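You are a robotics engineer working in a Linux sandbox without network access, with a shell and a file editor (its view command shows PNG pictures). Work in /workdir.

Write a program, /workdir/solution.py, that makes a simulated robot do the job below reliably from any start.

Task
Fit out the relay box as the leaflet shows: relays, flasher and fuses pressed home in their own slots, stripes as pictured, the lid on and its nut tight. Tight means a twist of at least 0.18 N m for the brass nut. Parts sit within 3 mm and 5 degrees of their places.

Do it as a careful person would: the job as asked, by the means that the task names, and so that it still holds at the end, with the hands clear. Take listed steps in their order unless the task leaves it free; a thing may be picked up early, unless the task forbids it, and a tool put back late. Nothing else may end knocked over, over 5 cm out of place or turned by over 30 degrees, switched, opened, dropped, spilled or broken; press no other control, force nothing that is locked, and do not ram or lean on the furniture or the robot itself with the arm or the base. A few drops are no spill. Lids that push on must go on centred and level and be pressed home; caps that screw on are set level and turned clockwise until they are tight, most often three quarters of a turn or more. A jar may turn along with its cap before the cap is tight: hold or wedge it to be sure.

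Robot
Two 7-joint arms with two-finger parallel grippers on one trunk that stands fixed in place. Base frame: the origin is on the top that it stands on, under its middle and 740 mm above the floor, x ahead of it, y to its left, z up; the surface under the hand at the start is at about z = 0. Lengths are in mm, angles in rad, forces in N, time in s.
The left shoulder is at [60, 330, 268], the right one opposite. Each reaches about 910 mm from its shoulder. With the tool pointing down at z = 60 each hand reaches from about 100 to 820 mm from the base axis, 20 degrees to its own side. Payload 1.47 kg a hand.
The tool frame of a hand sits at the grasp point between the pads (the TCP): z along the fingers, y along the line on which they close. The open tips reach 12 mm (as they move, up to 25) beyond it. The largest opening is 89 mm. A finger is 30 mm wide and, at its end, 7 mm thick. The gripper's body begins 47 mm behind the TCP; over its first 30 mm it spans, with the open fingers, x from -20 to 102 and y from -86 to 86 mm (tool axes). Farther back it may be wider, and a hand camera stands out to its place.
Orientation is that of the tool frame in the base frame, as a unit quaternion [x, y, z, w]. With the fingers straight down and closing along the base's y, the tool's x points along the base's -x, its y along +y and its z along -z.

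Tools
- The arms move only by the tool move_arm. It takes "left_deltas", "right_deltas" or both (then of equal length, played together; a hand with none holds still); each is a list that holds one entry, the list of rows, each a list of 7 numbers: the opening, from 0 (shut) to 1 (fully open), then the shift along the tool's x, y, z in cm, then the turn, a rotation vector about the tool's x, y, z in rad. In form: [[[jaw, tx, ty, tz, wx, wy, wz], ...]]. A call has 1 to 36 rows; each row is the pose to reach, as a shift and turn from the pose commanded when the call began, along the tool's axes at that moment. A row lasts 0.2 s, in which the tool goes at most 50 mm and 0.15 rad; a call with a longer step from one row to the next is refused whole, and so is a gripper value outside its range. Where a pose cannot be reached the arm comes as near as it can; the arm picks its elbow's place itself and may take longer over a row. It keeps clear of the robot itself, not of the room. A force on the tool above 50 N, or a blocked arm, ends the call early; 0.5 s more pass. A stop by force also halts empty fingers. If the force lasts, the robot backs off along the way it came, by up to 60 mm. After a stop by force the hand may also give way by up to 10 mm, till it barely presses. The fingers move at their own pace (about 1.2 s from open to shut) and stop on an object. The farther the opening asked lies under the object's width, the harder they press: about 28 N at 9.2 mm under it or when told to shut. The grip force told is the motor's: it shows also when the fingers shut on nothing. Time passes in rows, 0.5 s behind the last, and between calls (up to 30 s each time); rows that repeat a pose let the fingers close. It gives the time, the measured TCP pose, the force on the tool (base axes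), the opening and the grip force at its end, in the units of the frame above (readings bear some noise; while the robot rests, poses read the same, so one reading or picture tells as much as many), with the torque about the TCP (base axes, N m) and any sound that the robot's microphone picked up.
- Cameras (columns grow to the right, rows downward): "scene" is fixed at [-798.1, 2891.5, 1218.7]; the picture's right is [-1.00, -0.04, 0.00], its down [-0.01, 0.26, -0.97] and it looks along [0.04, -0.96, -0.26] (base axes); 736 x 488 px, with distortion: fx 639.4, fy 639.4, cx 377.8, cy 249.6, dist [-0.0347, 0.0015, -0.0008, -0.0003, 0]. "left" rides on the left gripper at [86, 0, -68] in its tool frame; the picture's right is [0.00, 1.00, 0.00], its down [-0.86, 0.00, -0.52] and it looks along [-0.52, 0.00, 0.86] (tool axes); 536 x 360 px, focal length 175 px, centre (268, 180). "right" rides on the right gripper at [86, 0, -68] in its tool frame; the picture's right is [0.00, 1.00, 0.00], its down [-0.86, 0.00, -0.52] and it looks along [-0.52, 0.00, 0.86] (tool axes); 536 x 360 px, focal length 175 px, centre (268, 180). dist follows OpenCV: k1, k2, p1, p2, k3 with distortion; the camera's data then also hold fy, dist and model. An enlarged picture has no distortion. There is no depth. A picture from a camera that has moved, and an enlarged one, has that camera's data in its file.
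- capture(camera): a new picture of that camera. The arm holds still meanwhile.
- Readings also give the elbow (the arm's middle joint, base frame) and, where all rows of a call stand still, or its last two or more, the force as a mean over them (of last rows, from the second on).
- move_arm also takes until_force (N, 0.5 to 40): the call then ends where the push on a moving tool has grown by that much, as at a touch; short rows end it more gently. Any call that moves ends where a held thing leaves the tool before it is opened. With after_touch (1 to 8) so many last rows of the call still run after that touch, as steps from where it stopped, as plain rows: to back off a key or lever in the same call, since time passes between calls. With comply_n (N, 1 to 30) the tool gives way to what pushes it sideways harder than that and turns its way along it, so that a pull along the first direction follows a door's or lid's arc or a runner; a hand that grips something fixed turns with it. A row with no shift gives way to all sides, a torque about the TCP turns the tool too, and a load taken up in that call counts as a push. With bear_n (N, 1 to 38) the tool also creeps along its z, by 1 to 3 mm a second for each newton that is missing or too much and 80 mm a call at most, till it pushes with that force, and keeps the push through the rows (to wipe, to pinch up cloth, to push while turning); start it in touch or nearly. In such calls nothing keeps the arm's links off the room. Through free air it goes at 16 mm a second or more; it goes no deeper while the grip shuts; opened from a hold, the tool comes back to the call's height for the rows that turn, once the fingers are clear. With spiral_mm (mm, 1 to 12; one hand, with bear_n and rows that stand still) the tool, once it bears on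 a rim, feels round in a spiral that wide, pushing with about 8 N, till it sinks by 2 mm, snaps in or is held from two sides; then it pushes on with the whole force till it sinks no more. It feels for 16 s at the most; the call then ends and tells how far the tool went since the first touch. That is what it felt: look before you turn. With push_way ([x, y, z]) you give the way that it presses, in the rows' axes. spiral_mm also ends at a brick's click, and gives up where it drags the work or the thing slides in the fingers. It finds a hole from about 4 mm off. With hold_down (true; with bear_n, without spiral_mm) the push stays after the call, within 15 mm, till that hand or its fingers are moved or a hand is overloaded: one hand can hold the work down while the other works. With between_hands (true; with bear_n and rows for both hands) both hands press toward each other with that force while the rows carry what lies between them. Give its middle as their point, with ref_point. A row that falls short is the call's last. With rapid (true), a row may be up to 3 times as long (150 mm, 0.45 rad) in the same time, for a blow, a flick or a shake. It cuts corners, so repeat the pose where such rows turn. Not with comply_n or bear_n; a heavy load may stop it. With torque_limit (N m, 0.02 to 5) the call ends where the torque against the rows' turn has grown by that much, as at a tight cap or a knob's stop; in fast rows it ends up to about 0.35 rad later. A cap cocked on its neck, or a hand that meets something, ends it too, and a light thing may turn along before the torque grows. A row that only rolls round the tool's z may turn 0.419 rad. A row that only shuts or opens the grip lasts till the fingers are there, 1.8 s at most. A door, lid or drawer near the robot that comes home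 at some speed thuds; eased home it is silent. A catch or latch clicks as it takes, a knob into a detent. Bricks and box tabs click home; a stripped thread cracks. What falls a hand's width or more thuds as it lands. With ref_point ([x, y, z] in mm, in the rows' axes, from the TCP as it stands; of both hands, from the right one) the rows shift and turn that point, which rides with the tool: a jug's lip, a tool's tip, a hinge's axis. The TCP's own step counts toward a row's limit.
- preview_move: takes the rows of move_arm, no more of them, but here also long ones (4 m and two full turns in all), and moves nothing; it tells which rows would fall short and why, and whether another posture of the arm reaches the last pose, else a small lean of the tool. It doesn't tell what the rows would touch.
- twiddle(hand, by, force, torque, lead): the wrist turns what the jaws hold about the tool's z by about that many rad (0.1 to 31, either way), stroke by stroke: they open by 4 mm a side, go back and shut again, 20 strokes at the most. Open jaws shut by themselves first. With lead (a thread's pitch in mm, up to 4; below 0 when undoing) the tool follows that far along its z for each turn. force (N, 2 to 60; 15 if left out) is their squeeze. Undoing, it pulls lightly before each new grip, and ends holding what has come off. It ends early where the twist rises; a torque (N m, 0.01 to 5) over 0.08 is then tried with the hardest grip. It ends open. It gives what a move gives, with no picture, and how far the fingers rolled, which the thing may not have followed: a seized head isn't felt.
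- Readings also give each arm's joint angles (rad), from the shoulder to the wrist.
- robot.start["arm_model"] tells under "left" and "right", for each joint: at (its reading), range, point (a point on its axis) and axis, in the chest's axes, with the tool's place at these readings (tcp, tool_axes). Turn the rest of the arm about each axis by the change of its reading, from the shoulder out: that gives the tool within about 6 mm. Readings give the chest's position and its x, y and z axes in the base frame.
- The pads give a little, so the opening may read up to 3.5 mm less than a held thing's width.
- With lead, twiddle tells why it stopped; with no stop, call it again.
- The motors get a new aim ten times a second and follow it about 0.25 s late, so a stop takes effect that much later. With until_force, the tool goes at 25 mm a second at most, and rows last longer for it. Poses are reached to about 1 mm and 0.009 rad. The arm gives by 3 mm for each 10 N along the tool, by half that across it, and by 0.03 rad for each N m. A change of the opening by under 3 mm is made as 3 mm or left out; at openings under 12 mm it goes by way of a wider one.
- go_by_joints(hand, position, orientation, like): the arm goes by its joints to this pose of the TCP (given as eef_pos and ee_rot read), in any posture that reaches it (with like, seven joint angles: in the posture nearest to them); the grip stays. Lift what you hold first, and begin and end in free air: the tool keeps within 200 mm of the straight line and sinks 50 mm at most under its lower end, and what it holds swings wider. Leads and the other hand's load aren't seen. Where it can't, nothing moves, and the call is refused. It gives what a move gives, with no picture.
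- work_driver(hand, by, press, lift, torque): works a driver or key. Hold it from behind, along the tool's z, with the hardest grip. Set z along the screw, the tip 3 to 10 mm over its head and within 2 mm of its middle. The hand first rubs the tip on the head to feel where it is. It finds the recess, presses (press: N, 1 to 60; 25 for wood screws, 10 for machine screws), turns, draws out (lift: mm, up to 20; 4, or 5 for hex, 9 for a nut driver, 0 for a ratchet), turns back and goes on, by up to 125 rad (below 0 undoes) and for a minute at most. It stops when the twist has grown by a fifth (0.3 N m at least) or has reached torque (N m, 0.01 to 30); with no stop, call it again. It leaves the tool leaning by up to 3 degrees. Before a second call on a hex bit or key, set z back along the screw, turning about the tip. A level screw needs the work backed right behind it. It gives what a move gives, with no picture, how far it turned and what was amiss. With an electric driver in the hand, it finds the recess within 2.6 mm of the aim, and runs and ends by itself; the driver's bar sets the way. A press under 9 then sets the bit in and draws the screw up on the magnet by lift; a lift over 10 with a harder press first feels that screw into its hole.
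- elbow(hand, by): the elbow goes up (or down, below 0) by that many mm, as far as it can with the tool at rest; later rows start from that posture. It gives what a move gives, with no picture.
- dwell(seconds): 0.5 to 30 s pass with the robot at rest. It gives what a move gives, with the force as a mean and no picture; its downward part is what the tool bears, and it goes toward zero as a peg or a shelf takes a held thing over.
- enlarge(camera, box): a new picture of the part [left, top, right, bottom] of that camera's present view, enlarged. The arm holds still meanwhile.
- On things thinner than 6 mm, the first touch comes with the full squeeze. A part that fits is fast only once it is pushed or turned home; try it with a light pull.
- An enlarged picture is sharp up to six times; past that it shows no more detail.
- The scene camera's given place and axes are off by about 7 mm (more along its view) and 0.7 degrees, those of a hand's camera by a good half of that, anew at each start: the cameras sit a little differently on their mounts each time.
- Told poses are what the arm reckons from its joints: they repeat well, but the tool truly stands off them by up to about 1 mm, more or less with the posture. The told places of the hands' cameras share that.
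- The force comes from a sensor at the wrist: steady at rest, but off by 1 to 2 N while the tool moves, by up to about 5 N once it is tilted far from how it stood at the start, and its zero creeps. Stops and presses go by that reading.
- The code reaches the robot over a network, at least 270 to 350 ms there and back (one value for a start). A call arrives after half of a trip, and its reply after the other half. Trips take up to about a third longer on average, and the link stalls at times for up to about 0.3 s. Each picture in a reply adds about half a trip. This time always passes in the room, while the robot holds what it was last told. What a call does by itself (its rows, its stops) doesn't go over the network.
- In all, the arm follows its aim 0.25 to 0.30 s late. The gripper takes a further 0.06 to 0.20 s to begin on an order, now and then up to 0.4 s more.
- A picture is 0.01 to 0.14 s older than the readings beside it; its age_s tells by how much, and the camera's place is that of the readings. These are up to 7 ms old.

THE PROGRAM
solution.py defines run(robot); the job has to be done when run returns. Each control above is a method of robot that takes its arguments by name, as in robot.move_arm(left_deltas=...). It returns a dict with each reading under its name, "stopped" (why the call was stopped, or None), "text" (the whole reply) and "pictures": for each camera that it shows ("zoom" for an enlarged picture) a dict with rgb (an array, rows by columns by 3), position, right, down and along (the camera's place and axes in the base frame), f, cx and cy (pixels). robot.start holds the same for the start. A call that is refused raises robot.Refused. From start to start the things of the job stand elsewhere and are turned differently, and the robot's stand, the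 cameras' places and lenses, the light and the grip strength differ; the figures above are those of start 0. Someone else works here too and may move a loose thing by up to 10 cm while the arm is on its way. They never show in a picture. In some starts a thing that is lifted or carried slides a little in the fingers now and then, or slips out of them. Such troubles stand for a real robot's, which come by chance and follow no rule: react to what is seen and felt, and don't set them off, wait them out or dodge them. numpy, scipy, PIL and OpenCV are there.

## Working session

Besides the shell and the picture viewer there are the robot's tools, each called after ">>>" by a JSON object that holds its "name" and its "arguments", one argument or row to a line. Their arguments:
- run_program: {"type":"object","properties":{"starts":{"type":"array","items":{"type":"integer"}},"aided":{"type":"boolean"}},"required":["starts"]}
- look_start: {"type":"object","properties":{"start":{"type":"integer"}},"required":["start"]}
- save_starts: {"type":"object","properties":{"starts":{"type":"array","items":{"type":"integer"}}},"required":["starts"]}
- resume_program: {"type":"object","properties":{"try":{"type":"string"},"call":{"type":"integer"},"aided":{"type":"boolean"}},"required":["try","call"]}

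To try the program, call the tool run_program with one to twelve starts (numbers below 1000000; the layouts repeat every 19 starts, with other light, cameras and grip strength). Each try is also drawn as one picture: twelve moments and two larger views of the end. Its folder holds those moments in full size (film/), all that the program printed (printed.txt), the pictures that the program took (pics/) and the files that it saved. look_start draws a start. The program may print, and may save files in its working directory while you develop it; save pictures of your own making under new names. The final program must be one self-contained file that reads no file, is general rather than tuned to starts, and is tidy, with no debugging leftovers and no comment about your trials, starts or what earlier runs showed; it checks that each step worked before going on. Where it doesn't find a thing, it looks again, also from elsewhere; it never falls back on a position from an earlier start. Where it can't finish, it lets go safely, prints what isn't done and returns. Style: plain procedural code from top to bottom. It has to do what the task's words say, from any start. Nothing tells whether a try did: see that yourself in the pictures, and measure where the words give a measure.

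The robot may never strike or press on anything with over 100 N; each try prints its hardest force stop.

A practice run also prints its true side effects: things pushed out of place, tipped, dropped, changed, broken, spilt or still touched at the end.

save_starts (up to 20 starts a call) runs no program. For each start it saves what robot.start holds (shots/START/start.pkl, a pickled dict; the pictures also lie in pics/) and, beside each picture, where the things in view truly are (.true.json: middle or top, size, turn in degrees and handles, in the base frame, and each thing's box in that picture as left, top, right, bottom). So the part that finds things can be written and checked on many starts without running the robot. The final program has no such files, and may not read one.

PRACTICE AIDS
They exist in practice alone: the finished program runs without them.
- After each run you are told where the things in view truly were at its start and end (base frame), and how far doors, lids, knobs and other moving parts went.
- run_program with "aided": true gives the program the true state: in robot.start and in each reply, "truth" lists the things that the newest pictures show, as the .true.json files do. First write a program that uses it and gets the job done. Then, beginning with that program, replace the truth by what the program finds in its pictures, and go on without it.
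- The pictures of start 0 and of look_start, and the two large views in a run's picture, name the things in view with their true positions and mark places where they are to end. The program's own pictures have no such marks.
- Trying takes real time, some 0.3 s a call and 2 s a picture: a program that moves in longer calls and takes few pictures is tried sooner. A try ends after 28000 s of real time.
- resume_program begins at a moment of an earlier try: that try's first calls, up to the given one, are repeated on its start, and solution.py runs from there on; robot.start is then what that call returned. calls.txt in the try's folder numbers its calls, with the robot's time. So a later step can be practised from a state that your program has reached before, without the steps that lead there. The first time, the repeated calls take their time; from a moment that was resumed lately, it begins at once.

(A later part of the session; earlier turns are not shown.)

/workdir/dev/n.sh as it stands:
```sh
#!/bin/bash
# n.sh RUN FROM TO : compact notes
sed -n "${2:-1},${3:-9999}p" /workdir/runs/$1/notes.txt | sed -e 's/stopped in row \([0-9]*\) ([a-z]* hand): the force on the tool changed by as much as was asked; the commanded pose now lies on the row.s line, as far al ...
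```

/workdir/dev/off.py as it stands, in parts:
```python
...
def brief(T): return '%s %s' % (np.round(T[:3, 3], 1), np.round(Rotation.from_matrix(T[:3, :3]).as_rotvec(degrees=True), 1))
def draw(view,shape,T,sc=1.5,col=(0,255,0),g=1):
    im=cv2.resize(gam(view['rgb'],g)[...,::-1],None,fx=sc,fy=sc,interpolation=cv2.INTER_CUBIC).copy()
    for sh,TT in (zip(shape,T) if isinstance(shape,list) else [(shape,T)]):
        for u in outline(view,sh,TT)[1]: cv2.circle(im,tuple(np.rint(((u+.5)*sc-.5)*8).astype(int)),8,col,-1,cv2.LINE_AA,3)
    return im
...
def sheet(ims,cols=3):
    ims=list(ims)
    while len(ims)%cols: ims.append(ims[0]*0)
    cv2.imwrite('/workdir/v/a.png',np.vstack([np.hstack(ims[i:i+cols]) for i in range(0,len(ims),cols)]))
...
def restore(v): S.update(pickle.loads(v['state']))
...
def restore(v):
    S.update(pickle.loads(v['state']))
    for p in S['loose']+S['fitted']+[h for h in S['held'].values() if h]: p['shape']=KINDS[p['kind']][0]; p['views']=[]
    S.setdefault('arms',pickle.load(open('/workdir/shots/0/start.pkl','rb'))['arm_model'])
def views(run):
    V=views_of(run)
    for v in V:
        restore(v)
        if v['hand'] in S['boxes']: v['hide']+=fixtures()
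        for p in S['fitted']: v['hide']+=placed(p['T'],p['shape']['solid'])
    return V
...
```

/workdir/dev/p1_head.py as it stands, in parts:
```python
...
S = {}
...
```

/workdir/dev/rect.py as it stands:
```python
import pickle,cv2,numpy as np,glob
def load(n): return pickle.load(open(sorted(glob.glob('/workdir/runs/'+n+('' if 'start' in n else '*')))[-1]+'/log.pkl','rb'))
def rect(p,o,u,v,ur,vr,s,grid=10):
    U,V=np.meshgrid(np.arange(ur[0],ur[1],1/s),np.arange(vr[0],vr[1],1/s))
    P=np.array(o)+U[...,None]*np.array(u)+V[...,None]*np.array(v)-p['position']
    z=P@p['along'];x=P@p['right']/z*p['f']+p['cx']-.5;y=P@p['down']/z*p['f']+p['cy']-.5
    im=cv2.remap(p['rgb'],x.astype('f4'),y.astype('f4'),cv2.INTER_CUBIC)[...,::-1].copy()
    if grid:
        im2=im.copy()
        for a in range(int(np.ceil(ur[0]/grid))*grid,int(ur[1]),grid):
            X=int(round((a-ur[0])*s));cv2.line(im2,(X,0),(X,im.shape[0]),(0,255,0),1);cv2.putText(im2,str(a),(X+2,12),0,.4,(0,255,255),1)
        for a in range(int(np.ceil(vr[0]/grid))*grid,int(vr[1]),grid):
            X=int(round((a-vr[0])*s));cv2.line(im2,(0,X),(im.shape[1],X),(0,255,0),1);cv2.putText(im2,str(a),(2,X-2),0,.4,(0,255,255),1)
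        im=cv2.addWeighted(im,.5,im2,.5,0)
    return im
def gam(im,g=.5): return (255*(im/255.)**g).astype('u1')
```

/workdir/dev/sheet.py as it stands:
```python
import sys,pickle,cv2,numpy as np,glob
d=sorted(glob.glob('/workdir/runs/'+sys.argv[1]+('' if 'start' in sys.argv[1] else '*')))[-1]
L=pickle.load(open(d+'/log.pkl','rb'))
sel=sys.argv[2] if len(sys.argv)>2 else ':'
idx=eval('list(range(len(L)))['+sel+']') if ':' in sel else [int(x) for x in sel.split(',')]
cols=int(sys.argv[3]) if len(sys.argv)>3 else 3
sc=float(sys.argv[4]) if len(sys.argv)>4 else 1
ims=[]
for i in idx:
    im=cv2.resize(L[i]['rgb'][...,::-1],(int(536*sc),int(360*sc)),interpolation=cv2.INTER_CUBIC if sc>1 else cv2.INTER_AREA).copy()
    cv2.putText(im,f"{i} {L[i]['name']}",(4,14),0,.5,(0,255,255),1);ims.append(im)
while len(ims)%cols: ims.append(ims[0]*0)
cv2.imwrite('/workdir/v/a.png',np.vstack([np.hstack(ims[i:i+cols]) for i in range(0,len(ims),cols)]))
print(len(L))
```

View /workdir/runs/010_start0/film.png

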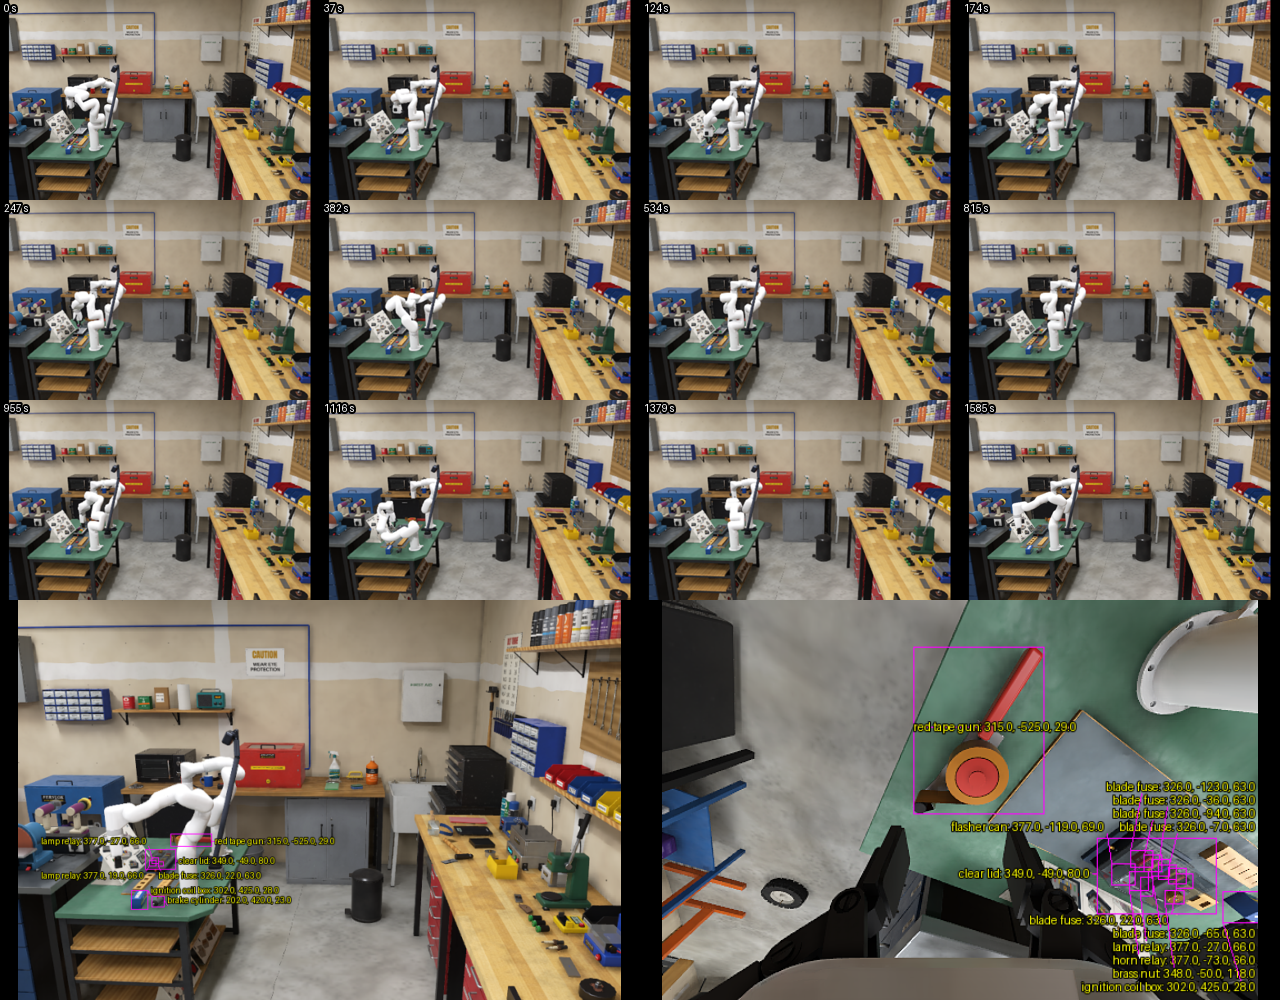

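```bash
cd /workdir && dev/n.sh 010_start0 283 312 220; echo; dev/n.sh 010_start0 575 590 220;  echo; dev/n.sh 010_start0 319 345 220
```

```text
[351 #227] mv3 l [301.2 276. 56.3] l0 c-67 F [-0.4, -0.1, -0.5] w 29.3 j7 2.5 
[352 #228] mv1 l [301.7 276.3 81.6] l0 c-67 F [-0.2, 0.0, -0.6] w 29.3 j7 2.4 
[352 #228] *picked green fuse l pass cost 2.6 w29 gap2.5 [301.5 276.5 36.6] l0 c-67
[352 #229] pic 50 l measure_grip
[352 #229] grip mid [-7.32 -0.02 0.99] rot [0.16 21.33 -0.08] score [0.74 0.72 0.85 0.69]
[356 #231] mv13 l [285.5 -25.7 206.4] l55 c-89 F [-1.5, 1.2, 0.4] w 29.3 j7 1.9 
[356 #232] pic 51 l measure_grip
[356 #232] grip mid [-3.97 -0.02 2.9 ] rot [0.06 0.16 -0.05] score [0.77 0.76 0.87 0.76]
[362 #234] mv18 r [284.7 -153.7 277.8] l56 c0 F [-0.5, 0.3, -0.1] w 23.6 j7 -2.6 
[363 #235] mv2 r [284.6 -111.9 249.2] l56 c0 F [-0.2, 0.2, -0.1] w 23.6 j7 -2.6 
[363 #236] pic 52 r hand_over
[366 #237] mv7 r [285.6 -84.5 230.2] l56 c-0 F [-0.5, 0.3, 0.1] w 23.6 j7 -2.6 uf6
[367 #238] mv1 r [285.6 -84.6 230.2] l56 c-0 F [-0.6, 0.2, 0.1] w 0.0 j7 -2.6 
[369 #239] mv1 r [285.6 -84.6 230.2] l56 c-0 F [-0.4, 0.4, 0.0] w 23.9 j7 -2.6 
[370 #240] mv2 r [285.7 -155. 277.5] l56 c-1 F [-0.6, 0.4, -0.1] w 23.9 j7 -2.6 
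[370 #240] *TROUBLE in hand_over the right hand missed the green fuse
[372 #241] mv4 l [284.8 -25.7 241.5] l56 c-90 F [-1.4, 0.9, 0.1] w 29.3 j7 2.0 
[377 #243] mv21 l [233.5 -54.7 214.9] l26 c131 F [-1.1, 0.3, -0.3] w 29.3 j7 0.5 
[382 #244] mv21 l [187. -79.8 156.9] l0 c0 F [-0.8, 0.1, -0.6] w 29.3 j7 -1.3 
[384 #245] mv2 l [186.3 -80. 90.5] l0 c0 F [-0.8, -0.2, -0.3] w 29.3 j7 -1.3 
[386 #246] mv9 l [187.4 -80. 46.2] l0 c0 F [-0.6, -0.2, -0.3] w 29.3 j7 -1.1 uf6
[388 #247] mv1 l [187.3 -79.9 46.1] l0 c0 F [-0.6, -0.2, -0.3] w 37.2 j7 -1.1 
[389 #248] mv2 l [187.2 -79.5 96.4] l0 c0 F [-0.6, -0.4, -0.1] w 37.2 j7 -1.1 
[394 #250] mv18 r [319. -570.6 290.1] l0 c-90 F [-0.3, 0.4, 0.2] w 23.9 j7 -1.8 
[396 #252] mv5 l [290.7 -80.2 171.9] l0 c-0 F [-0.8, -0.5, -0.3] w 60.0 j7 -1.4 
[396 #253] pic 53 l close_views
[398 #254] mv2 l [206.2 -78.7 171.6] l0 c-0 F [-0.8, -0.2, -0.6] w 60.0 j7 -1.2 
[398 #255] pic 54 l close_views
[398 #255] locate green fuse [204. -79. 16.] z[1. 0. -0.] m0.89 0.7s
[398 #255] *examine green fuse [216. -80. 20.] -> green fuse [204. -79. 16.] z[1. 0. -0.] m0.89 0.9s

[774 #512] *picked blue fuse l pass cost 2.7 w29 gap2.5 [418. 313. 35.9] l0 c-51
[774 #513] pic 92 l measure_grip
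[774 #513] grip mid [-6.81 0.08 1.3 ] rot [0.03 21.64 -0.01] score [0.8 0.79 0.88 0.76]
[779 #515] mv15 l [285.4 -25.7 206.7] l56 c-90 F [-2.0, 1.1, -0.2] w 29.3 j7 1.1 
[779 #516] pic 93 l measure_grip
[779 #516] grip mid [-4.89 -0.17 2.76] rot [-0.03 -0.19 0.03] score [0.89 0.83 0.84 0.81]
[785 #518] mv18 r [283.9 -154.1 276.7] l56 c-0 F [-0.1, 0.8, 0.2] w 23.9 j7 -2.3 
[786 #519] mv2 r [284. -112.6 248.4] l56 c-0 F [-0.2, 0.7, -0.1] w 23.9 j7 -2.2 
[786 #520] pic 94 r hand_over
[789 #521] mv7 r [284.7 -85.9 231.4] l56 c-0 F [0.2, 0.5, 0.2] w 23.9 j7 -2.2 uf6
[790 #522] mv1 r [284.6 -85.8 231.2] l56 c-0 F [0.1, 0.5, 0.1] w 0.0 j7 -2.2 
[792 #523] mv1 r [284.6 -85.9 231.2] l56 c-0 F [0.2, 0.5, 0.1] w 23.9 j7 -2.2 
[793 #524] mv2 r [283.8 -155.9 279.4] l56 c-0 F [0.3, 0.7, 0.4] w 23.9 j7 -2.2 
[793 #524] *TROUBLE in hand_over the right hand missed the blue fuse
[795 #525] mv4 l [284.9 -25.2 242.9] l55 c-90 F [-1.9, 1.2, -0.2] w 29.3 j7 1.4 
[801 #527] mv21 l [227.4 -32.3 174.8] l19 c134 F [-1.4, 0.7, -0.7] w 29.3 j7 0.2 

[410 #262] *picked green fuse l pass cost 2.1 w29 gap4.5 [186.1 -79.3 37.4] l0 c0
[410 #263] pic 56 l measure_grip
[410 #263] grip mid [0.18 0.2 0.5 ] rot [-0.02 0.05 0.08] score [0.71 0.71 0.69 0.76]
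[416 #265] mv20 l [236.1 -28.4 160.8] l45 c-90 F [-1.5, 0.9, -0.1] w 29.3 j7 -2.8 
[416 #266] pic 57 l measure_grip
[416 #266] grip mid [-0.94 -0.26 0.78] rot [-0.01 0.1 -0.01] score [0.76 0.79 0.84 0.8 ]
[422 #268] mv17 r [236.4 -137.6 237.3] l45 c0 F [-0.3, 0.3, 0.0] w 23.9 j7 -2.4 
[423 #269] mv2 r [236.1 -102.5 201.1] l45 c0 F [-0.6, 0.2, 0.0] w 23.9 j7 -2.4 
[423 #270] pic 58 r hand_over
[426 #271] mv8 r [237.1 -74.7 176.5] l45 c1 F [-0.3, 0.1, 0.0] w 23.9 j7 -2.4 uf6
[427 #272] mv1 r [236.9 -74.8 176.3] l45 c1 F [-0.7, -0.3, 0.1] w 9.1 j7 -2.4 
[429 #273] mv1 l [236.1 -28.4 160.6] l45 c-90 F [-1.6, 0.6, 0.0] w 45.2 j7 -2.8 
[430 #274] mv2 l [236.1 32. 220.2] l45 c-90 F [-1.8, 0.5, 0.2] w 45.2 j7 -3.1 
[430 #275] preview l 20 [320. 570. 290.] l0 c-0 left hand would fall short: row 9 (row 9: joint 2, 7 at its end (1 is at the shoulder); short by 17.0 mm and 3.438 rad; another posture of the arm reaches the last pose)
[435 #277] mv17 l [321.2 570.5 289.4] l0 c-0 F [-0.3, -0.1, -0.2] w 45.2 j7 -2.9 
[437 #279] mv6 r [325.3 22.7 142.5] l0 c0 F [-0.2, 0.0, 0.0] w 8.7 j7 -2.2 
[437 #280] pic 59 r measure_grip
[437 #280] grip mid [-1.99 -0.4 0.12] rot [-0.05 0. 0.02] score [0.68 0.62 0.62 0.67]
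[437 #281] pic 60 r hover
[440 #282] mv1 r [324.3 22.5 142. ] l0 c0 F [-0.2, 0.3, 0.2] w 8.7 j7 -2.2 
[442 #283] mv2 r [323.8 23.3 116.3] l0 c0 F [-0.4, 0.3, 0.1] w 8.7 j7 -2.3 
[442 #284] pic 61 r measure_grip
[442 #284] grip mid [0.22 0.48 0.02] rot [0.08 -0.01 -0.03] score [0.8 0.79 0.8 0.79]
[442 #285] pic 62 r hover
[444 #286] mv1 r [323.9 22.2 116.1] l0 c0 F [-0.2, 0.4, 0.1] w 8.7 j7 -2.3 
[445 #287] mv1 r [323.7 22. 114.8] l0 c0 F [-0.3, 0.3, 0.1] w 8.7 j7 -2.3 
[445 #288] pic 63 r measure_grip
```

```bash
cd /workdir && for s in 9 13; do grep -n '\*' runs/010_start$s/notes.txt | sed -e 's/  */ /g' -e 's/\[ /[/g' | cut -c1-170 | sed -n '23,200p'; echo; done
```

```text
223:[288 #172] *examine flasher [309. 214. 31.] -> flasher [312. 214. 46.] z[0. -0. 1.] m0.82 3.7s
230:[304 #179] *picked flasher l fit cost 0.2 w30 gap4.5 [312.5 213.6 74.3] l0 c-135
250:[327 #196] *inserted snaps 4
262:[341 #207] *top 0.6 snaps 4
263:[341 #207] *STEP green fuse [-22. 72.5 0. ]
269:[346 #212] *examine green fuse [193. -30. 16.] -> green fuse [194. -31. 16.] z[-1. 0.01 -0. ] m0.82 0.8s
276:[358 #219] *picked green fuse l pass cost 2.4 w29 gap4.5 [211.6 -31. 36.8] l0 c180
315:[409 #254] *inserted snaps 4
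334:[432 #272] *top 8.3 snaps 4
353:[454 #290] *top 8.0 snaps 4
371:[474 #307] *top 7.9 snaps 4
372:[474 #307] *TROUBLE in fit_plug the green fuse is not home
381:[488 #315] *examine green fuse [276. 73. 69.] -> green fuse [262. 79. 73.] z[0.95 0.31 -0. ] m0.80 2.5s
388:[504 #322] *picked green fuse l pass cost 2.3 w9 gap4.5 [246.9 74.4 101.5] l0 c-162
436:[581 #367] *inserted snaps 4
450:[598 #380] *top 8.0 snaps 4
464:[614 #393] *top 7.5 snaps 4
478:[629 #406] *top 7.3 snaps 4
479:[629 #406] *TROUBLE in fit_plug the green fuse is not home
488:[642 #414] *examine green fuse [276. 73. 69.] -> green fuse [283. 82. 70.] z[-1. -0.01 -0. ] m0.82 1.9s
495:[658 #421] *picked green fuse l pass cost 4.7 w9 gap4.5 [287.2 81.5 100. ] l15 c180
516:[687 #441] *TROUBLE in hand_over the right hand missed the green fuse
529:[711 #455] *examine green fuse [152. 70. 29.] -> green fuse [156. 65. 27.] z[-0.52 0.86 0. ] m0.91 0.8s
536:[724 #462] *picked green fuse l pass cost 2.3 w9 gap4.5 [163.8 51. 55.5] l0 c121
570:[775 #494] *inserted snaps 5
581:[788 #504] *top 0.6 snaps 5
582:[788 #504] *STEP orange fuse [-22. 43.5 0. ]
591:[800 #511] *examine orange fuse [266. 282. 16.] -> orange fuse [267. 281. 16.] z[0.23 -0.97 0. ] m0.90 3.3s
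598:[816 #518] *picked orange fuse l lay cost 9.1 w34 gap4.5 [265.3 287.7 38. ] l0 c-166
612:[842 #532] *examine orange fuse [157. -100. 16.] -> orange fuse [158. -100. 16.] z[0.01 -1. -0. ] m0.94 0.9s
619:[856 #539] *picked orange fuse r pass cost 2.2 w29 gap4.5 [158. -82. 37.6] l0 c-90
653:[904 #571] *inserted snaps 6
665:[919 #582] *top 0.6 snaps 6
666:[919 #582] *STEP yellow fuse [-22. 14.5 0. ]
673:[925 #587] *examine yellow fuse [250. 336. 16.] -> yellow fuse [250. 336. 16.] z[0.2 0.98 -0. ] m0.85 1.2s
680:[940 #594] *picked yellow fuse l lay cost 3.9 w34 gap4.5 [242.8 331.1 40.3] l15 c168
694:[959 #606] *examine yellow fuse [290. 367. 16.] -> yellow fuse [290. 367. 16.] z[0.39 -0.92 -0. ] m0.92 1.8s
701:[973 #613] *picked yellow fuse l lay cost 3.4 w29 gap4.5 [287.4 372.4 37.7] l0 c113
754:[1014 #666] *examine yellow fuse [148. -64. 16.] -> yellow fuse [147. -65. 16.] z[-0.88 -0.48 -0. ] m0.98 1.4s
770:[1036 #683] *picked yellow fuse l pass cost 3.3 w29 gap4.5 [162.9 -56.6 37.5] l0 c29
804:[1086 #715] *inserted snaps 7
816:[1101 #726] *top 0.9 snaps 7
817:[1101 #726] *STEP blue fuse [-22. -14.5 0. ]
824:[1112 #733] *examine blue fuse [188. 294. 41.] -> blue fuse [188. 295. 41.] z[-0. 0. 1.] m0.96 1.0s
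832:[1132 #742] *picked blue fuse r fit cost 1.4 w9 gap4.5 [188.5 294.4 65.1] l0 c178
841:[1132 #750] *TROUBLE in hover the right hand cannot reach the seat
923:[1136 #831] *TROUBLE in set_down there is no room to set the blue fuse down
1004:[1170 #911] *TROUBLE in set_down there is no room to set the blue fuse down
1085:[1204 #991] *TROUBLE in set_down there is no room to set the blue fuse down
1166:[1239 #1071] *TROUBLE in set_down there is no room to set the blue fuse down
1247:[1273 #1151] *TROUBLE in set_down there is no room to set the blue fuse down
1328:[1307 #1231] *TROUBLE in set_down there is no room to set the blue fuse down
1409:[1341 #1311] *TROUBLE in set_down there is no room to set the blue fuse down
1410:[1341 #1311] *TROUBLE in persist the blue fuse could not be fitted
1491:[1375 #1391] *TROUBLE in set_down there is no room to set the blue fuse down
1492:[1375 #1391] *END

229:[269 #179] *examine flasher [359. 162. 32.] -> flasher [362. 163. 46.] z[0. 0. 1.] m0.85 3.1s
236:[282 #186] *picked flasher l fit cost 0.2 w30 gap4.5 [362. 163.4 74.3] l0 c-90
263:[310 #210] *inserted snaps 4
276:[325 #222] *top 0.4 snaps 4
277:[325 #222] *STEP green fuse [-22. 72.5 0. ]
284:[330 #227] *examine green fuse [434. 266. 16.] -> green fuse [434. 266. 17.] z[0.24 0.97 -0. ] m0.96 1.7s
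291:[343 #234] *picked green fuse l pass cost 2.2 w29 gap4.5 [429.6 249. 37.7] l0 c-104
325:[389 #266] *inserted snaps 5
335:[400 #275] *top 0.5 snaps 5
336:[400 #275] *STEP orange fuse [-22. 43.5 0. ]
343:[409 #282] *examine orange fuse [432. 298. 16.] -> orange fuse [431. 297. 16.] z[0.02 -1. -0. ] m0.90 0.8s
350:[421 #289] *picked orange fuse l pass cost 2.2 w29 gap4.5 [430.8 315.6 37.6] l0 c90
388:[465 #324] *inserted snaps 6
399:[477 #334] *top 1.0 snaps 6
400:[477 #334] *STEP yellow fuse [-22. 14.5 0. ]
408:[486 #341] *examine yellow fuse [290. 218. 16.] -> yellow fuse [289. 217. 17.] z[0.77 0.63 0. ] m0.92 2.3s
415:[501 #348] *picked yellow fuse l lay cost 3.5 w29 gap4.5 [302.3 229. 37.2] l0 c39
433:[527 #365] *examine yellow fuse [255. -54. 16.] -> yellow fuse [255. -53. 16.] z[1. 0.1 -0. ] m0.90 1.9s
440:[543 #372] *picked yellow fuse l pass cost 2.4 w29 gap4.5 [237.7 -54.2 37.6] l0 c5
516:[640 #444] *TROUBLE in hover the right hand did not get where it was sent
600:[792 #544] *TROUBLE in set_down there is no room to set the yellow fuse down
683:[911 #639] *TROUBLE in set_down there is no room to set the yellow fuse down
766:[1078 #740] *TROUBLE in set_down there is no room to set the yellow fuse down
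850:[1220 #838] *TROUBLE in set_down there is no room to set the yellow fuse down
933:[1386 #938] *TROUBLE in set_down there is no room to set the yellow fuse down
1017:[1540 #1038] *TROUBLE in set_down there is no room to set the yellow fuse down
1099:[1678 #1134] *TROUBLE in set_down there is no room to set the yellow fuse down
1100:[1678 #1134] *TROUBLE in persist the yellow fuse could not be fitted
1182:[1825 #1231] *TROUBLE in set_down there is no room to set the yellow fuse down
1183:[1825 #1231] *END
```

```bash
cd /workdir && python3 dev/sheet.py 010_start0 48,49,50,51,52,92,93,94,57 3 0.8
```

```text
182
```

View /workdir/v/a.png

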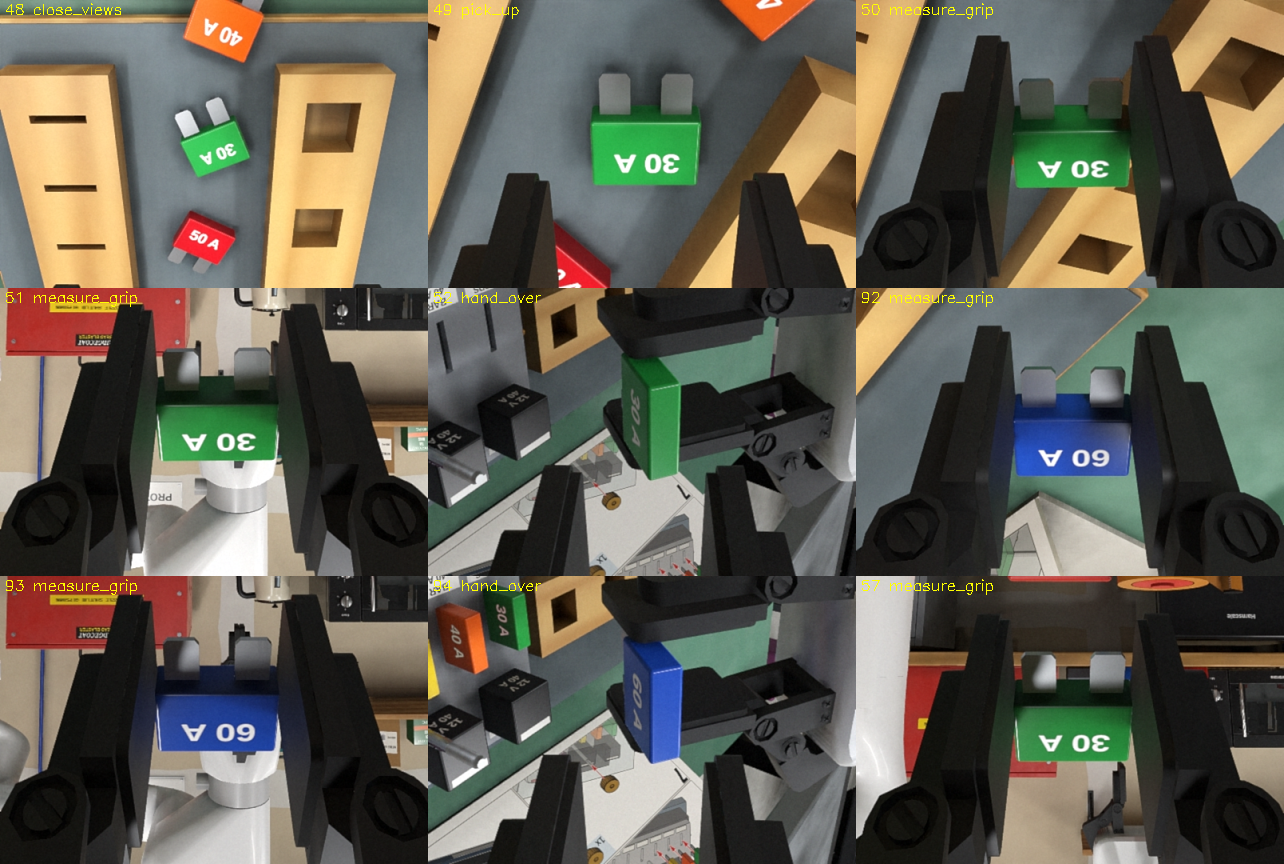

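```bash
cd /workdir && cat > dev/t3.py <<'E'
exec(open('/workdir/dev/off.py').read())
V=views(sys.argv[1]); ims=[]
for i in map(int,sys.argv[2].split(',')):
    v=V[i]; restore(v); h=v['hand']; held=S['held'][h]; sh=held['shape']; T=v['tcp'][h]@inv(held['grip'])
    print(i,held['kind'],brief(inv(held['grip'])),held['width'],v['width'][h])
    ims.append(draw(v,sh,T,1.2))
    j=i+1
    restore(V[j]); T2=v['tcp'][h]@inv(S['held'][h]['grip']); print('   ',brief(inv(S['held'][h]['grip'])))
    ims.append(draw(v,sh,T2,1.2))
sheet(ims,2)
E
python3 dev/t3.py 010_start0 50,92
```

```text
50 green fuse [-7.1  0.3 21.3] [-69.  -69.6  69.5] 29.2 29.3
    [-15.2   0.3  18.4] [-53.  -53.6  78. ]
92 blue fuse [-7.5  0.1 22. ] [-69.  -69.6  69.5] 29.2 29.3
    [-15.    0.2  19.3] [-52.7 -53.4  78.3]
```

View /workdir/v/a.png

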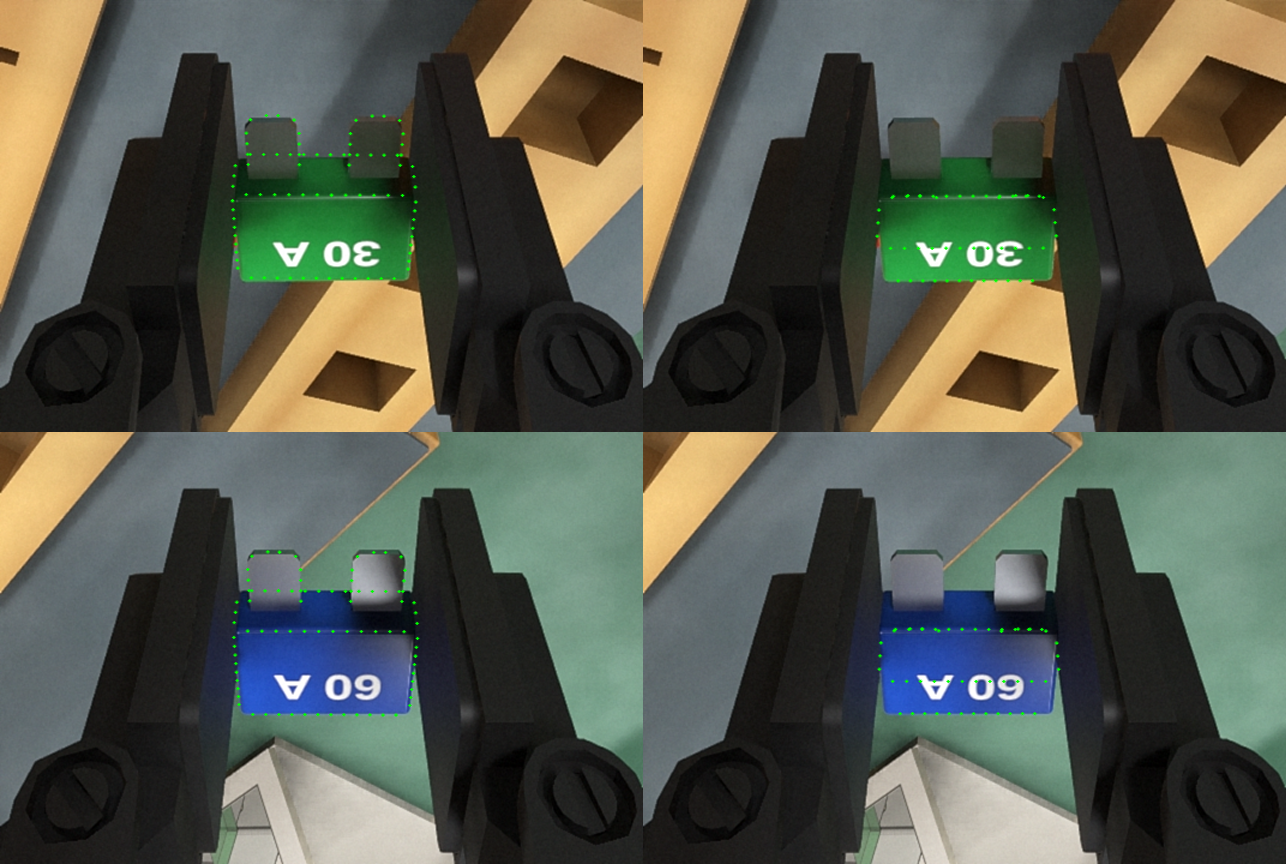

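```bash
cd /workdir && dev/n.sh 010_start9 276 336 200; echo; dev/n.sh 010_start9 415 440 200; echo; dev/n.sh 010_start9 550 582 200
```

```text
[358 #219] *picked green fuse l pass cost 2.4 w29 gap4.5 [211.6 -31. 36.8] l0 c180
[358 #220] pic 50 l measure_grip
[358 #220] grip mid [-7.67 -0.04 1.46] rot [-0.04 23.89 0.02] score [0.85 0.79 0.77 0.75]
[364 #222] mv21 l [265.8 24.6 206.8] l57 c-90 F [-0.9, -0.4, -0.3] w 29.1 j7 1.2 
[364 #223] pic 51 l measure_grip
[364 #223] grip mid [0.96 0.44 -0.17] rot [-0.02 -0.12 0.01] score [0.87 0.84 0.68 0.83]
[370 #225] mv18 r [265. -98.2 275.6] l57 c0 F [-0.2, 0.2, 0.0] w 23.7 j7 -2.9 
[372 #226] mv2 r [265.2 -56.8 248.1] l57 c0 F [0.1, 0.1, 0.2] w 23.7 j7 -2.9 
[372 #227] pic 52 r hand_over
[375 #228] mv8 r [266.4 -26.4 228. ] l57 c-0 F [0.0, 0.5, 0.3] w 23.7 j7 -2.8 uf6
[376 #229] mv1 r [266.6 -26.2 228.6] l57 c-0 F [-0.6, 1.4, 2.4] w 10.4 j7 -2.8 
[378 #230] mv1 l [265.6 24.1 207.6] l57 c-90 F [-0.8, -0.3, -0.4] w 45.1 j7 1.2 
[379 #231] mv2 l [266. 95.6 253.2] l57 c-90 F [-0.9, -0.2, -0.2] w 45.1 j7 1.5 
[384 #233] mv18 l [321. 571. 289.6] l0 c-0 F [-1.1, -0.8, -0.1] w 45.1 j7 2.6 
[387 #235] mv7 r [276.1 72.6 140. ] l0 c-0 F [0.2, 0.3, 0.2] w 10.4 j7 -2.1 
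[387 #236] pic 53 r measure_grip
[387 #236] grip mid [-8.94 -0.36 1.01] rot [-0.08 -38.13 0.04] score [0.7 0.72 0.56 0.59]
[387 #237] pic 54 r hover
[391 #238] mv5 r [286.1 72.6 140.5] l38 c0 F [-0.2, 0.1, 0.2] w 10.4 j7 -2.6 
[392 #239] mv2 r [285.6 71.9 114.1] l38 c0 F [0.1, 0.2, 0.4] w 10.4 j7 -2.6 
[392 #240] pic 55 r measure_grip
[392 #240] grip mid [-5.15 0.21 -10.5 ] rot [0.05 -21.54 0. ] score [0.77 0.63 0.74 0.59]
[392 #241] pic 56 r hover
[395 #242] mv3 r [283. 72.7 114.6] l59 c-0 F [0.0, 0.5, 0.3] w 10.4 j7 -2.7 
[396 #243] mv1 r [280.5 72.2 107.4] l59 c-0 F [-0.2, 0.4, 0.2] w 10.4 j7 -2.7 
[396 #244] pic 57 r measure_grip
[396 #244] grip mid [-1.16 -0.35 -0.18] rot [-0.01 0. -0.02] score [0.66 0.68 0.65 0.77]
[396 #245] pic 58 r hover
[399 #246] mv1 r [280.7 72. 108.4] l59 c1 F [-0.1, 0.5, 0.3] w 10.4 j7 -2.7 
[400 #247] mv1 r [280.5 72.1 109.3] l59 c1 F [-0.2, 0.5, 0.1] w 10.4 j7 -2.7 
[400 #248] pic 59 r measure_grip
[400 #248] grip mid [0.37 0.01 -0.03] rot [0. 0. -0.] score [0.64 0.63 0.64 0.78]
[400 #249] pic 60 r hover
[400 #249] hover [-0.8 -0.6 -0. ] [0. -0. -0.] deck 0.88
[403 #250] mv1 r [280.9 72.4 104.8] l59 c-0 F [-0.3, 0.2, 0.1] w 10.4 j7 -2.7 
[405 #251] mv12 r [280.8 73.8 91.8] l60 c0 F [-0.5, 0.4, 0.3] w 10.4 j7 -2.7 uf5 the right wrist leant on something, up to 19 N stops so far: 1 stopped in row 7 (right hand): the arm was blocked (hand
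[406 #252] mv1 r [280.5 74.8 91.2] l60 c0 F [0.0, 0.3, 1.0] w 10.4 j7 -2.7 the right wrist leant on something, up to 23 N stops so far: 2 stopped in row 1 (right hand): the arm was blocked; the comman
[407 #253] mv1 r [280.5 74.7 91.3] l60 c0 F [-0.2, 0.4, 0.4] w 10.4 j7 -2.7 stops so far: 2
[409 #254] mv1 r [280.6 74.8 91.3] l60 c1 F [-0.1, 0.6, 0.3] w 14.1 j7 -2.7 stops so far: 2
[409 #254] *inserted snaps 4
[410 #255] mv1 r [280.4 74.9 127.2] l60 c0 F [-0.2, 0.6, 0.2] w 14.1 j7 -2.6 stops so far: 2
[413 #256] mv8 r [274.5 71.2 127.7] l0 c-0 F [0.1, 0.5, -0.1] w 14.1 j7 -2.1 stops so far: 2
[414 #257] mv1 r [274.4 71.3 127.4] l0 c-0 F [-0.1, 0.4, 0.1] w 0.0 j7 -2.1 stops so far: 2
[415 #258] mv1 r [274.8 71.7 117.7] l0 c-0 F [-0.3, 0.2, 0.2] w 0.0 j7 -2.1 stops so far: 2
[417 #259] mv12 r [275.1 72.2 111.8] l0 c-0 F [0.2, 0.4, 0.6] w 0.0 j7 -2.1 uf5 stops so far: 2 TOUCH row5
[418 #260] mv1 r [275.9 72.5 112. ] l0 c-0 F [0.1, -0.8, 7.6] w 0.0 j7 -2.1 stops so far: 2
[419 #261] mv1 r [276.2 73.7 112. ] l1 c0 F [-1.3, -2.6, 14.7] w 0.0 j7 -2.1 stops so far: 2
[421 #262] mv1 r [276.3 73.7 111.9] l1 c0 F [-3.3, -4.7, 22.2] w 0.0 j7 -2.1 stops so far: 2
[422 #263] mv1 r [276.3 73.7 111.8] l1 c0 F [-3.2, -6.5, 28.9] w 0.0 j7 -2.1 stops so far: 2
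[423 #264] mv1 r [276.3 73.5 111.8] l1 c0 F [-3.1, -5.5, 34.9] w 0.0 j7 -2.1 stops so far: 2
[424 #265] mv1 r [276.3 73.5 111.8] l2 c0 F [-2.3, -6.0, 39.5] w 0.0 j7 -2.1 stops so far: 2
[425 #266] mv1 r [276.3 73.4 111.8] l2 c0 F [-1.4, -5.4, 42.1] w 0.0 j7 -2.1 stops so far: 2
[426 #267] mv1 r [276.3 73.3 111.7] l2 c0 F [-2.1, -3.6, 44.4] w 0.0 j7 -2.1 stops so far: 2
[428 #268] mv1 r [276.2 73.2 111.8] l2 c0 F [-0.7, -1.7, 44.6] w 0.0 j7 -2.1 stops so far: 2
[429 #269] mv1 r [276.2 73.2 111.8] l2 c0 F [-0.5, -1.9, 44.7] w 0.0 j7 -2.1 stops so far: 2
[430 #270] mv1 r [276.2 73.2 111.8] l2 c0 F [-0.7, -0.9, 45.9] w 0.0 j7 -2.1 stops so far: 2
[431 #271] mv1 r [276. 72. 112.1] l2 c0 F [-0.3, 0.3, 1.0] w 0.0 j7 -2.1 stops so far: 2
[432 #272] mv1 r [275.9 72.3 141.4] l2 c0 F [0.2, 0.5, 0.0] w 0.0 j7 -2.1 stops so far: 2
[432 #272] *top 8.3 snaps 4
[433 #273] mv1 r [275.9 72.3 127.5] l2 c0 F [0.1, 0.6, 0.0] w 0.0 j7 -2.1 stops so far: 2
[434 #274] mv1 r [274.7 71.7 127.7] l0 c0 F [0.0, 0.2, 0.3] w 0.0 j7 -2.1 stops so far: 2

[548 #348] grip mid [-0.6 0.11 0.36] rot [0.05 -0.12 -0.02] score [0.72 0.67 0.81 0.63]
[548 #349] pic 72 r hover
[548 #349] hover [0.3 0. 0.1] [0. -0. -0.] deck 0.93
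[550 #350] mv1 r [268.2 74.3 110.5] l40 c-180 F [-0.2, 0.4, 0.2] w 8.8 j7 1.1 stops so far: 2
[552 #351] mv12 r [268.2 73.8 104.8] l40 c-180 F [-0.1, 0.3, 0.6] w 8.8 j7 1.1 uf5 stops so far: 2 TOUCH row4
[553 #352] mv1 r [268. 74.1 104.7] l41 c-180 F [-2.3, -2.3, 9.8] w 8.8 j7 1.1 stops so far: 2
[554 #353] mv1 r [267.9 74. 104.3] l41 c180 F [-2.0, -3.1, 17.8] w 8.8 j7 1.1 stops so far: 2
[555 #354] mv1 r [267.6 74.4 104.1] l41 c180 F [-3.0, -3.3, 26.2] w 9.1 j7 1.1 stops so far: 2
[556 #355] mv1 r [267.5 74.4 104. ] l42 c180 F [-2.8, -3.1, 28.5] w 9.1 j7 1.1 stops so far: 2
[558 #356] mv1 r [266.9 74.7 103.5] l42 c180 F [-1.4, -1.7, 31.2] w 9.1 j7 1.2 stops so far: 2
[559 #357] mv1 r [266.7 74.3 103.1] l42 c180 F [-0.3, 0.1, 0.7] w 9.1 j7 1.2 stops so far: 2
[570 #358] mv3 r [273.5 75.4 105.6] l41 c-178 F [-0.5, 0.2, 0.0] w 8.8 j7 1.2 {'bear_n': 15, 'spiral_mm': 3} the right tool went since the first touch: [5.2, 0.0, 2.9] stops so far: 2 stopped in row 3
[571 #359] mv12 r [273. 75.6 103.6] l41 c-178 F [-0.6, 0.3, 0.8] w 8.8 j7 1.2 uf5 stops so far: 2 TOUCH row3
[572 #360] mv1 r [272.8 75.8 103.4] l41 c-179 F [-2.3, -2.2, 9.9] w 8.8 j7 1.2 stops so far: 2
[574 #361] mv1 r [272.5 75.8 103.2] l42 c-179 F [-4.1, -3.9, 18.8] w 9.1 j7 1.2 stops so far: 2
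[575 #362] mv1 r [272.1 76.1 102.9] l42 c-179 F [-3.7, -3.9, 26.4] w 9.1 j7 1.2 stops so far: 2
[576 #363] mv1 r [272. 76.1 102.8] l42 c-179 F [-3.3, -3.2, 28.3] w 9.1 j7 1.2 stops so far: 2
[577 #364] mv1 r [271.7 75.8 102.6] l43 c-179 F [-1.4, -1.2, 29.4] w 9.1 j7 1.2 stops so far: 2
[578 #365] mv1 r [271.2 75.9 101.9] l43 c-179 F [-2.2, -1.5, 30.6] w 9.1 j7 1.2 stops so far: 2
[580 #366] mv1 r [271.9 75.2 101.6] l42 c-179 F [-0.4, -0.4, 1.9] w 9.1 j7 1.2 stops so far: 2
[581 #367] mv1 r [271.8 75.7 101.5] l43 c-179 F [0.1, 0.4, 0.2] w 14.1 j7 1.2 stops so far: 2
[581 #367] *inserted snaps 4
[582 #368] mv1 r [271.7 75.3 127.9] l42 c-179 F [0.0, 0.8, 0.1] w 14.1 j7 1.2 stops so far: 2
[584 #369] mv6 r [275.7 72.2 127.6] l0 c-180 F [0.0, 0.7, 0.5] w 14.1 j7 0.8 stops so far: 2
[586 #370] mv1 r [275.9 72. 127.5] l0 c-180 F [0.1, 0.6, 0.3] w 0.0 j7 0.8 stops so far: 2
[587 #371] mv1 r [276. 71.2 117.2] l0 c-180 F [-0.5, 0.5, -0.1] w 0.0 j7 0.7 stops so far: 2

[753 #477] mv17 l [320.2 570.6 290.3] l0 c-0 F [-0.8, -0.5, 1.1] w 24.8 j7 2.5 stops so far: 2
[758 #479] mv17 r [275.7 71.8 141.2] l0 c-180 F [0.0, 0.4, 0.3] w 8.8 j7 0.7 stops so far: 2
[758 #480] pic 86 r measure_grip
[758 #480] grip mid [0.23 0.87 0.29] rot [-0.01 0.01 0.03] score [0.68 0.68 0.71 0.76]
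[758 #481] pic 87 r hover
[761 #482] mv1 r [276.9 72.8 141.1] l0 c-180 F [0.0, 0.1, 0.3] w 8.8 j7 0.7 stops so far: 2
[762 #483] mv2 r [276.3 73. 115.4] l0 c-180 F [0.1, 0.2, 0.4] w 8.8 j7 0.7 stops so far: 2
[762 #484] pic 88 r measure_grip
[762 #484] grip mid [-0.16 0.49 0.25] rot [0.03 0. -0.05] score [0.82 0.82 0.79 0.78]
[762 #485] pic 89 r hover
[762 #485] hover [0.6 0.4 0. ] [-0. 0. -0.1] deck 0.92
[765 #486] mv1 r [276.3 72.9 111.8] l0 c-180 F [0.0, 0.3, 0.3] w 8.8 j7 0.7 stops so far: 2
[767 #487] mv12 r [276.7 73.2 104.1] l0 c-180 F [0.4, 0.7, 0.8] w 8.8 j7 0.6 uf5 stops so far: 2 TOUCH row5
[768 #488] mv1 r [276.7 73.4 104. ] l0 c-180 F [-0.5, -3.2, 7.7] w 8.8 j7 0.7 stops so far: 2
[769 #489] mv1 r [276.7 73.2 101.3] l0 c-180 F [-0.8, -1.5, 9.1] w 8.8 j7 0.6 stops so far: 2
[770 #490] mv1 r [276.8 73.4 100.3] l0 c-180 F [-3.3, -3.7, 17.5] w 8.8 j7 0.6 stops so far: 2
[771 #491] mv1 r [276.9 73.6 99.5] l0 c-180 F [-3.3, -4.6, 22.9] w 8.8 j7 0.6 stops so far: 2
[772 #492] mv1 r [276.6 73.5 95.5] l0 c180 F [-1.1, -2.6, 19.4] w 8.8 j7 0.6 heard: snap stops so far: 2
[773 #493] mv1 r [276.6 73.4 95.5] l1 c180 F [2.5, 1.2, 0.3] w 8.8 j7 0.6 stops so far: 2
[775 #494] mv1 r [276.6 74. 96.3] l0 c180 F [0.0, 0.1, 0.2] w 14.1 j7 0.6 stops so far: 2
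[775 #494] *inserted snaps 5
[776 #495] mv1 r [276.2 73.7 127.6] l0 c180 F [0.0, 0.4, 0.4] w 14.1 j7 0.7 stops so far: 2
[778 #496] mv1 r [276. 72.8 128.3] l0 c180 F [-0.1, 0.3, 0.1] w 14.1 j7 0.7 stops so far: 2
[779 #497] mv1 r [276. 72.8 128.2] l0 c180 F [0.0, 0.3, 0.2] w 0.0 j7 0.7 stops so far: 2
[780 #498] mv1 r [276.4 71.8 117.6] l0 c180 F [0.2, 0.2, 0.3] w 0.0 j7 0.7 stops so far: 2
[783 #499] mv12 r [276.2 72.6 104.2] l0 c180 F [0.1, -0.2, 1.1] w 0.0 j7 0.7 uf5 stops so far: 2 TOUCH row7
[784 #500] mv1 r [276.2 73. 104.1] l0 c180 F [-2.8, -3.1, 10.8] w 0.0 j7 0.7 stops so far: 2
[785 #501] mv1 r [276.1 73. 104.1] l0 c180 F [-1.4, -2.6, 12.2] w 0.0 j7 0.7 stops so far: 2
[786 #502] mv1 r [276.1 72.8 104.1] l0 c180 F [-1.8, -1.3, 13.8] w 0.0 j7 0.6 stops so far: 2
[787 #503] mv1 r [276.1 72.7 104.2] l0 c180 F [0.3, -0.1, 1.1] w 0.0 j7 0.6 stops so far: 2
[788 #504] mv1 r [275.6 73.1 134.6] l0 c180 F [0.0, 0.5, 0.5] w 0.0 j7 0.7 stops so far: 2
[788 #504] *top 0.6 snaps 5
[788 #504] *STEP orange fuse [-22. 43.5 0. ]
```

```bash
cd /workdir && grep -n '\*' runs/010_start1/notes.txt | sed -e 's/  */ /g' -e 's/\[ /[/g' | cut -c1-150 | sed -n '27,64p'
```

```text
262:[326 #207] *STEP green fuse [-22. 72.5 0. ]
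268:[330 #212] *examine green fuse [254. 31. 21.] -> green fuse [245. 34. 16.] z[-0.99 0.1 -0. ] m0.85 0.8s
275:[343 #219] *picked green fuse l lay cost 3.5 w29 gap4.5 [256.6 32.9 37.8] l0 c175
287:[357 #230] *examine green fuse [197. -25. 16.] -> green fuse [198. -25. 16.] z[-0.86 -0.5 -0. ] m0.79 1.5s
294:[369 #237] *picked green fuse l pass cost 2.1 w29 gap4.5 [213.1 -15.6 37.6] l0 c-150
329:[413 #270] *inserted snaps 4
347:[433 #287] *top 9.3 snaps 4
363:[450 #302] *top 9.6 snaps 4
378:[465 #316] *top 9.3 snaps 4
379:[465 #316] *TROUBLE in fit_plug the green fuse is not home
388:[477 #324] *examine green fuse [325. 23. 69.] -> green fuse [330. 24. 74.] z[0.28 0.04 0.96] m0.90 1.8s
395:[490 #331] *picked green fuse l fit cost 1.2 w9 gap4.5 [337.9 24.7 97.6] l17 c179
418:[511 #351] *inserted snaps 5
428:[522 #360] *top 0.4 snaps 5
429:[522 #360] *STEP orange fuse [-22. 43.5 0. ]
435:[527 #365] *examine orange fuse [305. 205. 16.] -> orange fuse [305. 205. 16.] z[-0.56 0.83 -0. ] m0.89 1.0s
442:[540 #372] *picked orange fuse l lay cost 3.4 w29 gap4.5 [300.3 211.8 37.6] l0 c124
454:[556 #383] *examine orange fuse [197. -14. 16.] -> orange fuse [197. -14. 16.] z[-0.86 0.5 -0. ] m0.88 0.9s
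460:[567 #389] *TROUBLE in pick_up the fingers missed the orange fuse
467:[573 #395] *examine orange fuse [197. -14. 16.] -> orange fuse [197. -13. 16.] z[-0.86 0.51 -0. ] m0.89 0.8s
474:[586 #402] *picked orange fuse l lay cost 3.3 w29 gap4.5 [202.4 -16.3 37.4] l0 c150
486:[599 #413] *examine orange fuse [197. -14. 16.] -> orange fuse [197. -14. 16.] z[-0.86 0.51 -0. ] m0.88 0.9s
493:[612 #420] *picked orange fuse l lay cost 3.3 w29 gap4.5 [202. -17.2 37.4] l0 c150
505:[626 #431] *examine orange fuse [197. -14. 16.] -> orange fuse [197. -14. 16.] z[-0.87 0.5 0. ] m0.88 0.9s
512:[638 #438] *picked orange fuse l lay cost 3.3 w29 gap4.5 [181.4 -4.9 37.5] l0 c150
524:[652 #449] *examine orange fuse [197. -14. 16.] -> orange fuse [197. -14. 16.] z[-0.87 0.5 -0. ] m0.89 0.8s
531:[664 #456] *picked orange fuse l lay cost 3.3 w29 gap4.5 [202. -17.2 37.5] l0 c150
543:[677 #467] *examine orange fuse [197. -14. 16.] -> orange fuse [198. -15. 16.] z[-0.86 0.51 0. ] m0.88 0.9s
550:[688 #474] *picked orange fuse l lay cost 3.3 w29 gap4.5 [182.2 -5.4 37.5] l0 c149
557:[698 #480] *TROUBLE in fit_plug the orange fuse cannot be taken the right way up
564:[703 #486] *examine orange fuse [197. -14. 16.] -> orange fuse [196. -14. 16.] z[-0.87 0.5 -0. ] m0.88 0.9s
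571:[715 #493] *picked orange fuse l lay cost 3.3 w29 gap4.5 [203.3 -18.2 37.6] l0 c150
583:[729 #504] *examine orange fuse [197. -14. 16.] -> orange fuse [197. -15. 16.] z[-0.87 0.5 0. ] m0.88 0.9s
590:[742 #511] *picked orange fuse l lay cost 3.3 w29 gap4.5 [181.1 -5.6 37.6] l0 c150
602:[755 #522] *examine orange fuse [197. -14. 16.] -> orange fuse [196. -14. 16.] z[-0.87 0.49 -0. ] m0.84 0.9s
609:[768 #529] *picked orange fuse l lay cost 3.3 w29 gap4.5 [202.9 -17.8 37.4] l0 c150
621:[781 #540] *examine orange fuse [197. -14. 16.] -> orange fuse [197. -15. 16.] z[-0.86 0.5 0. ] m0.83 0.8s
628:[794 #547] *picked orange fuse l lay cost 3.3 w29 gap4.5 [182. -5.6 37.6] l0 c150
```

```bash
cd /workdir && python3 dev/t3.py 010_start9 53,55,57 
```

```text
53 green fuse [ 0.3 -0.5 35.8] [   0.3 -179.8   -0. ] 8.9 10.4
    [-15.3  -0.9  34.6] [ -0.3 142.   -0.2]
55 green fuse [-15.3  -0.9  34.6] [ -0.3 142.   -0.2] 8.9 10.4
    [-23.1  -0.7  21. ] [ -0.2 120.5  -0.1]
57 green fuse [-23.1  -0.7  21. ] [ -0.2 120.5  -0.1] 8.9 10.4
    [-24.3  -1.   20.8] [ -0.2 120.5  -0.2]
```

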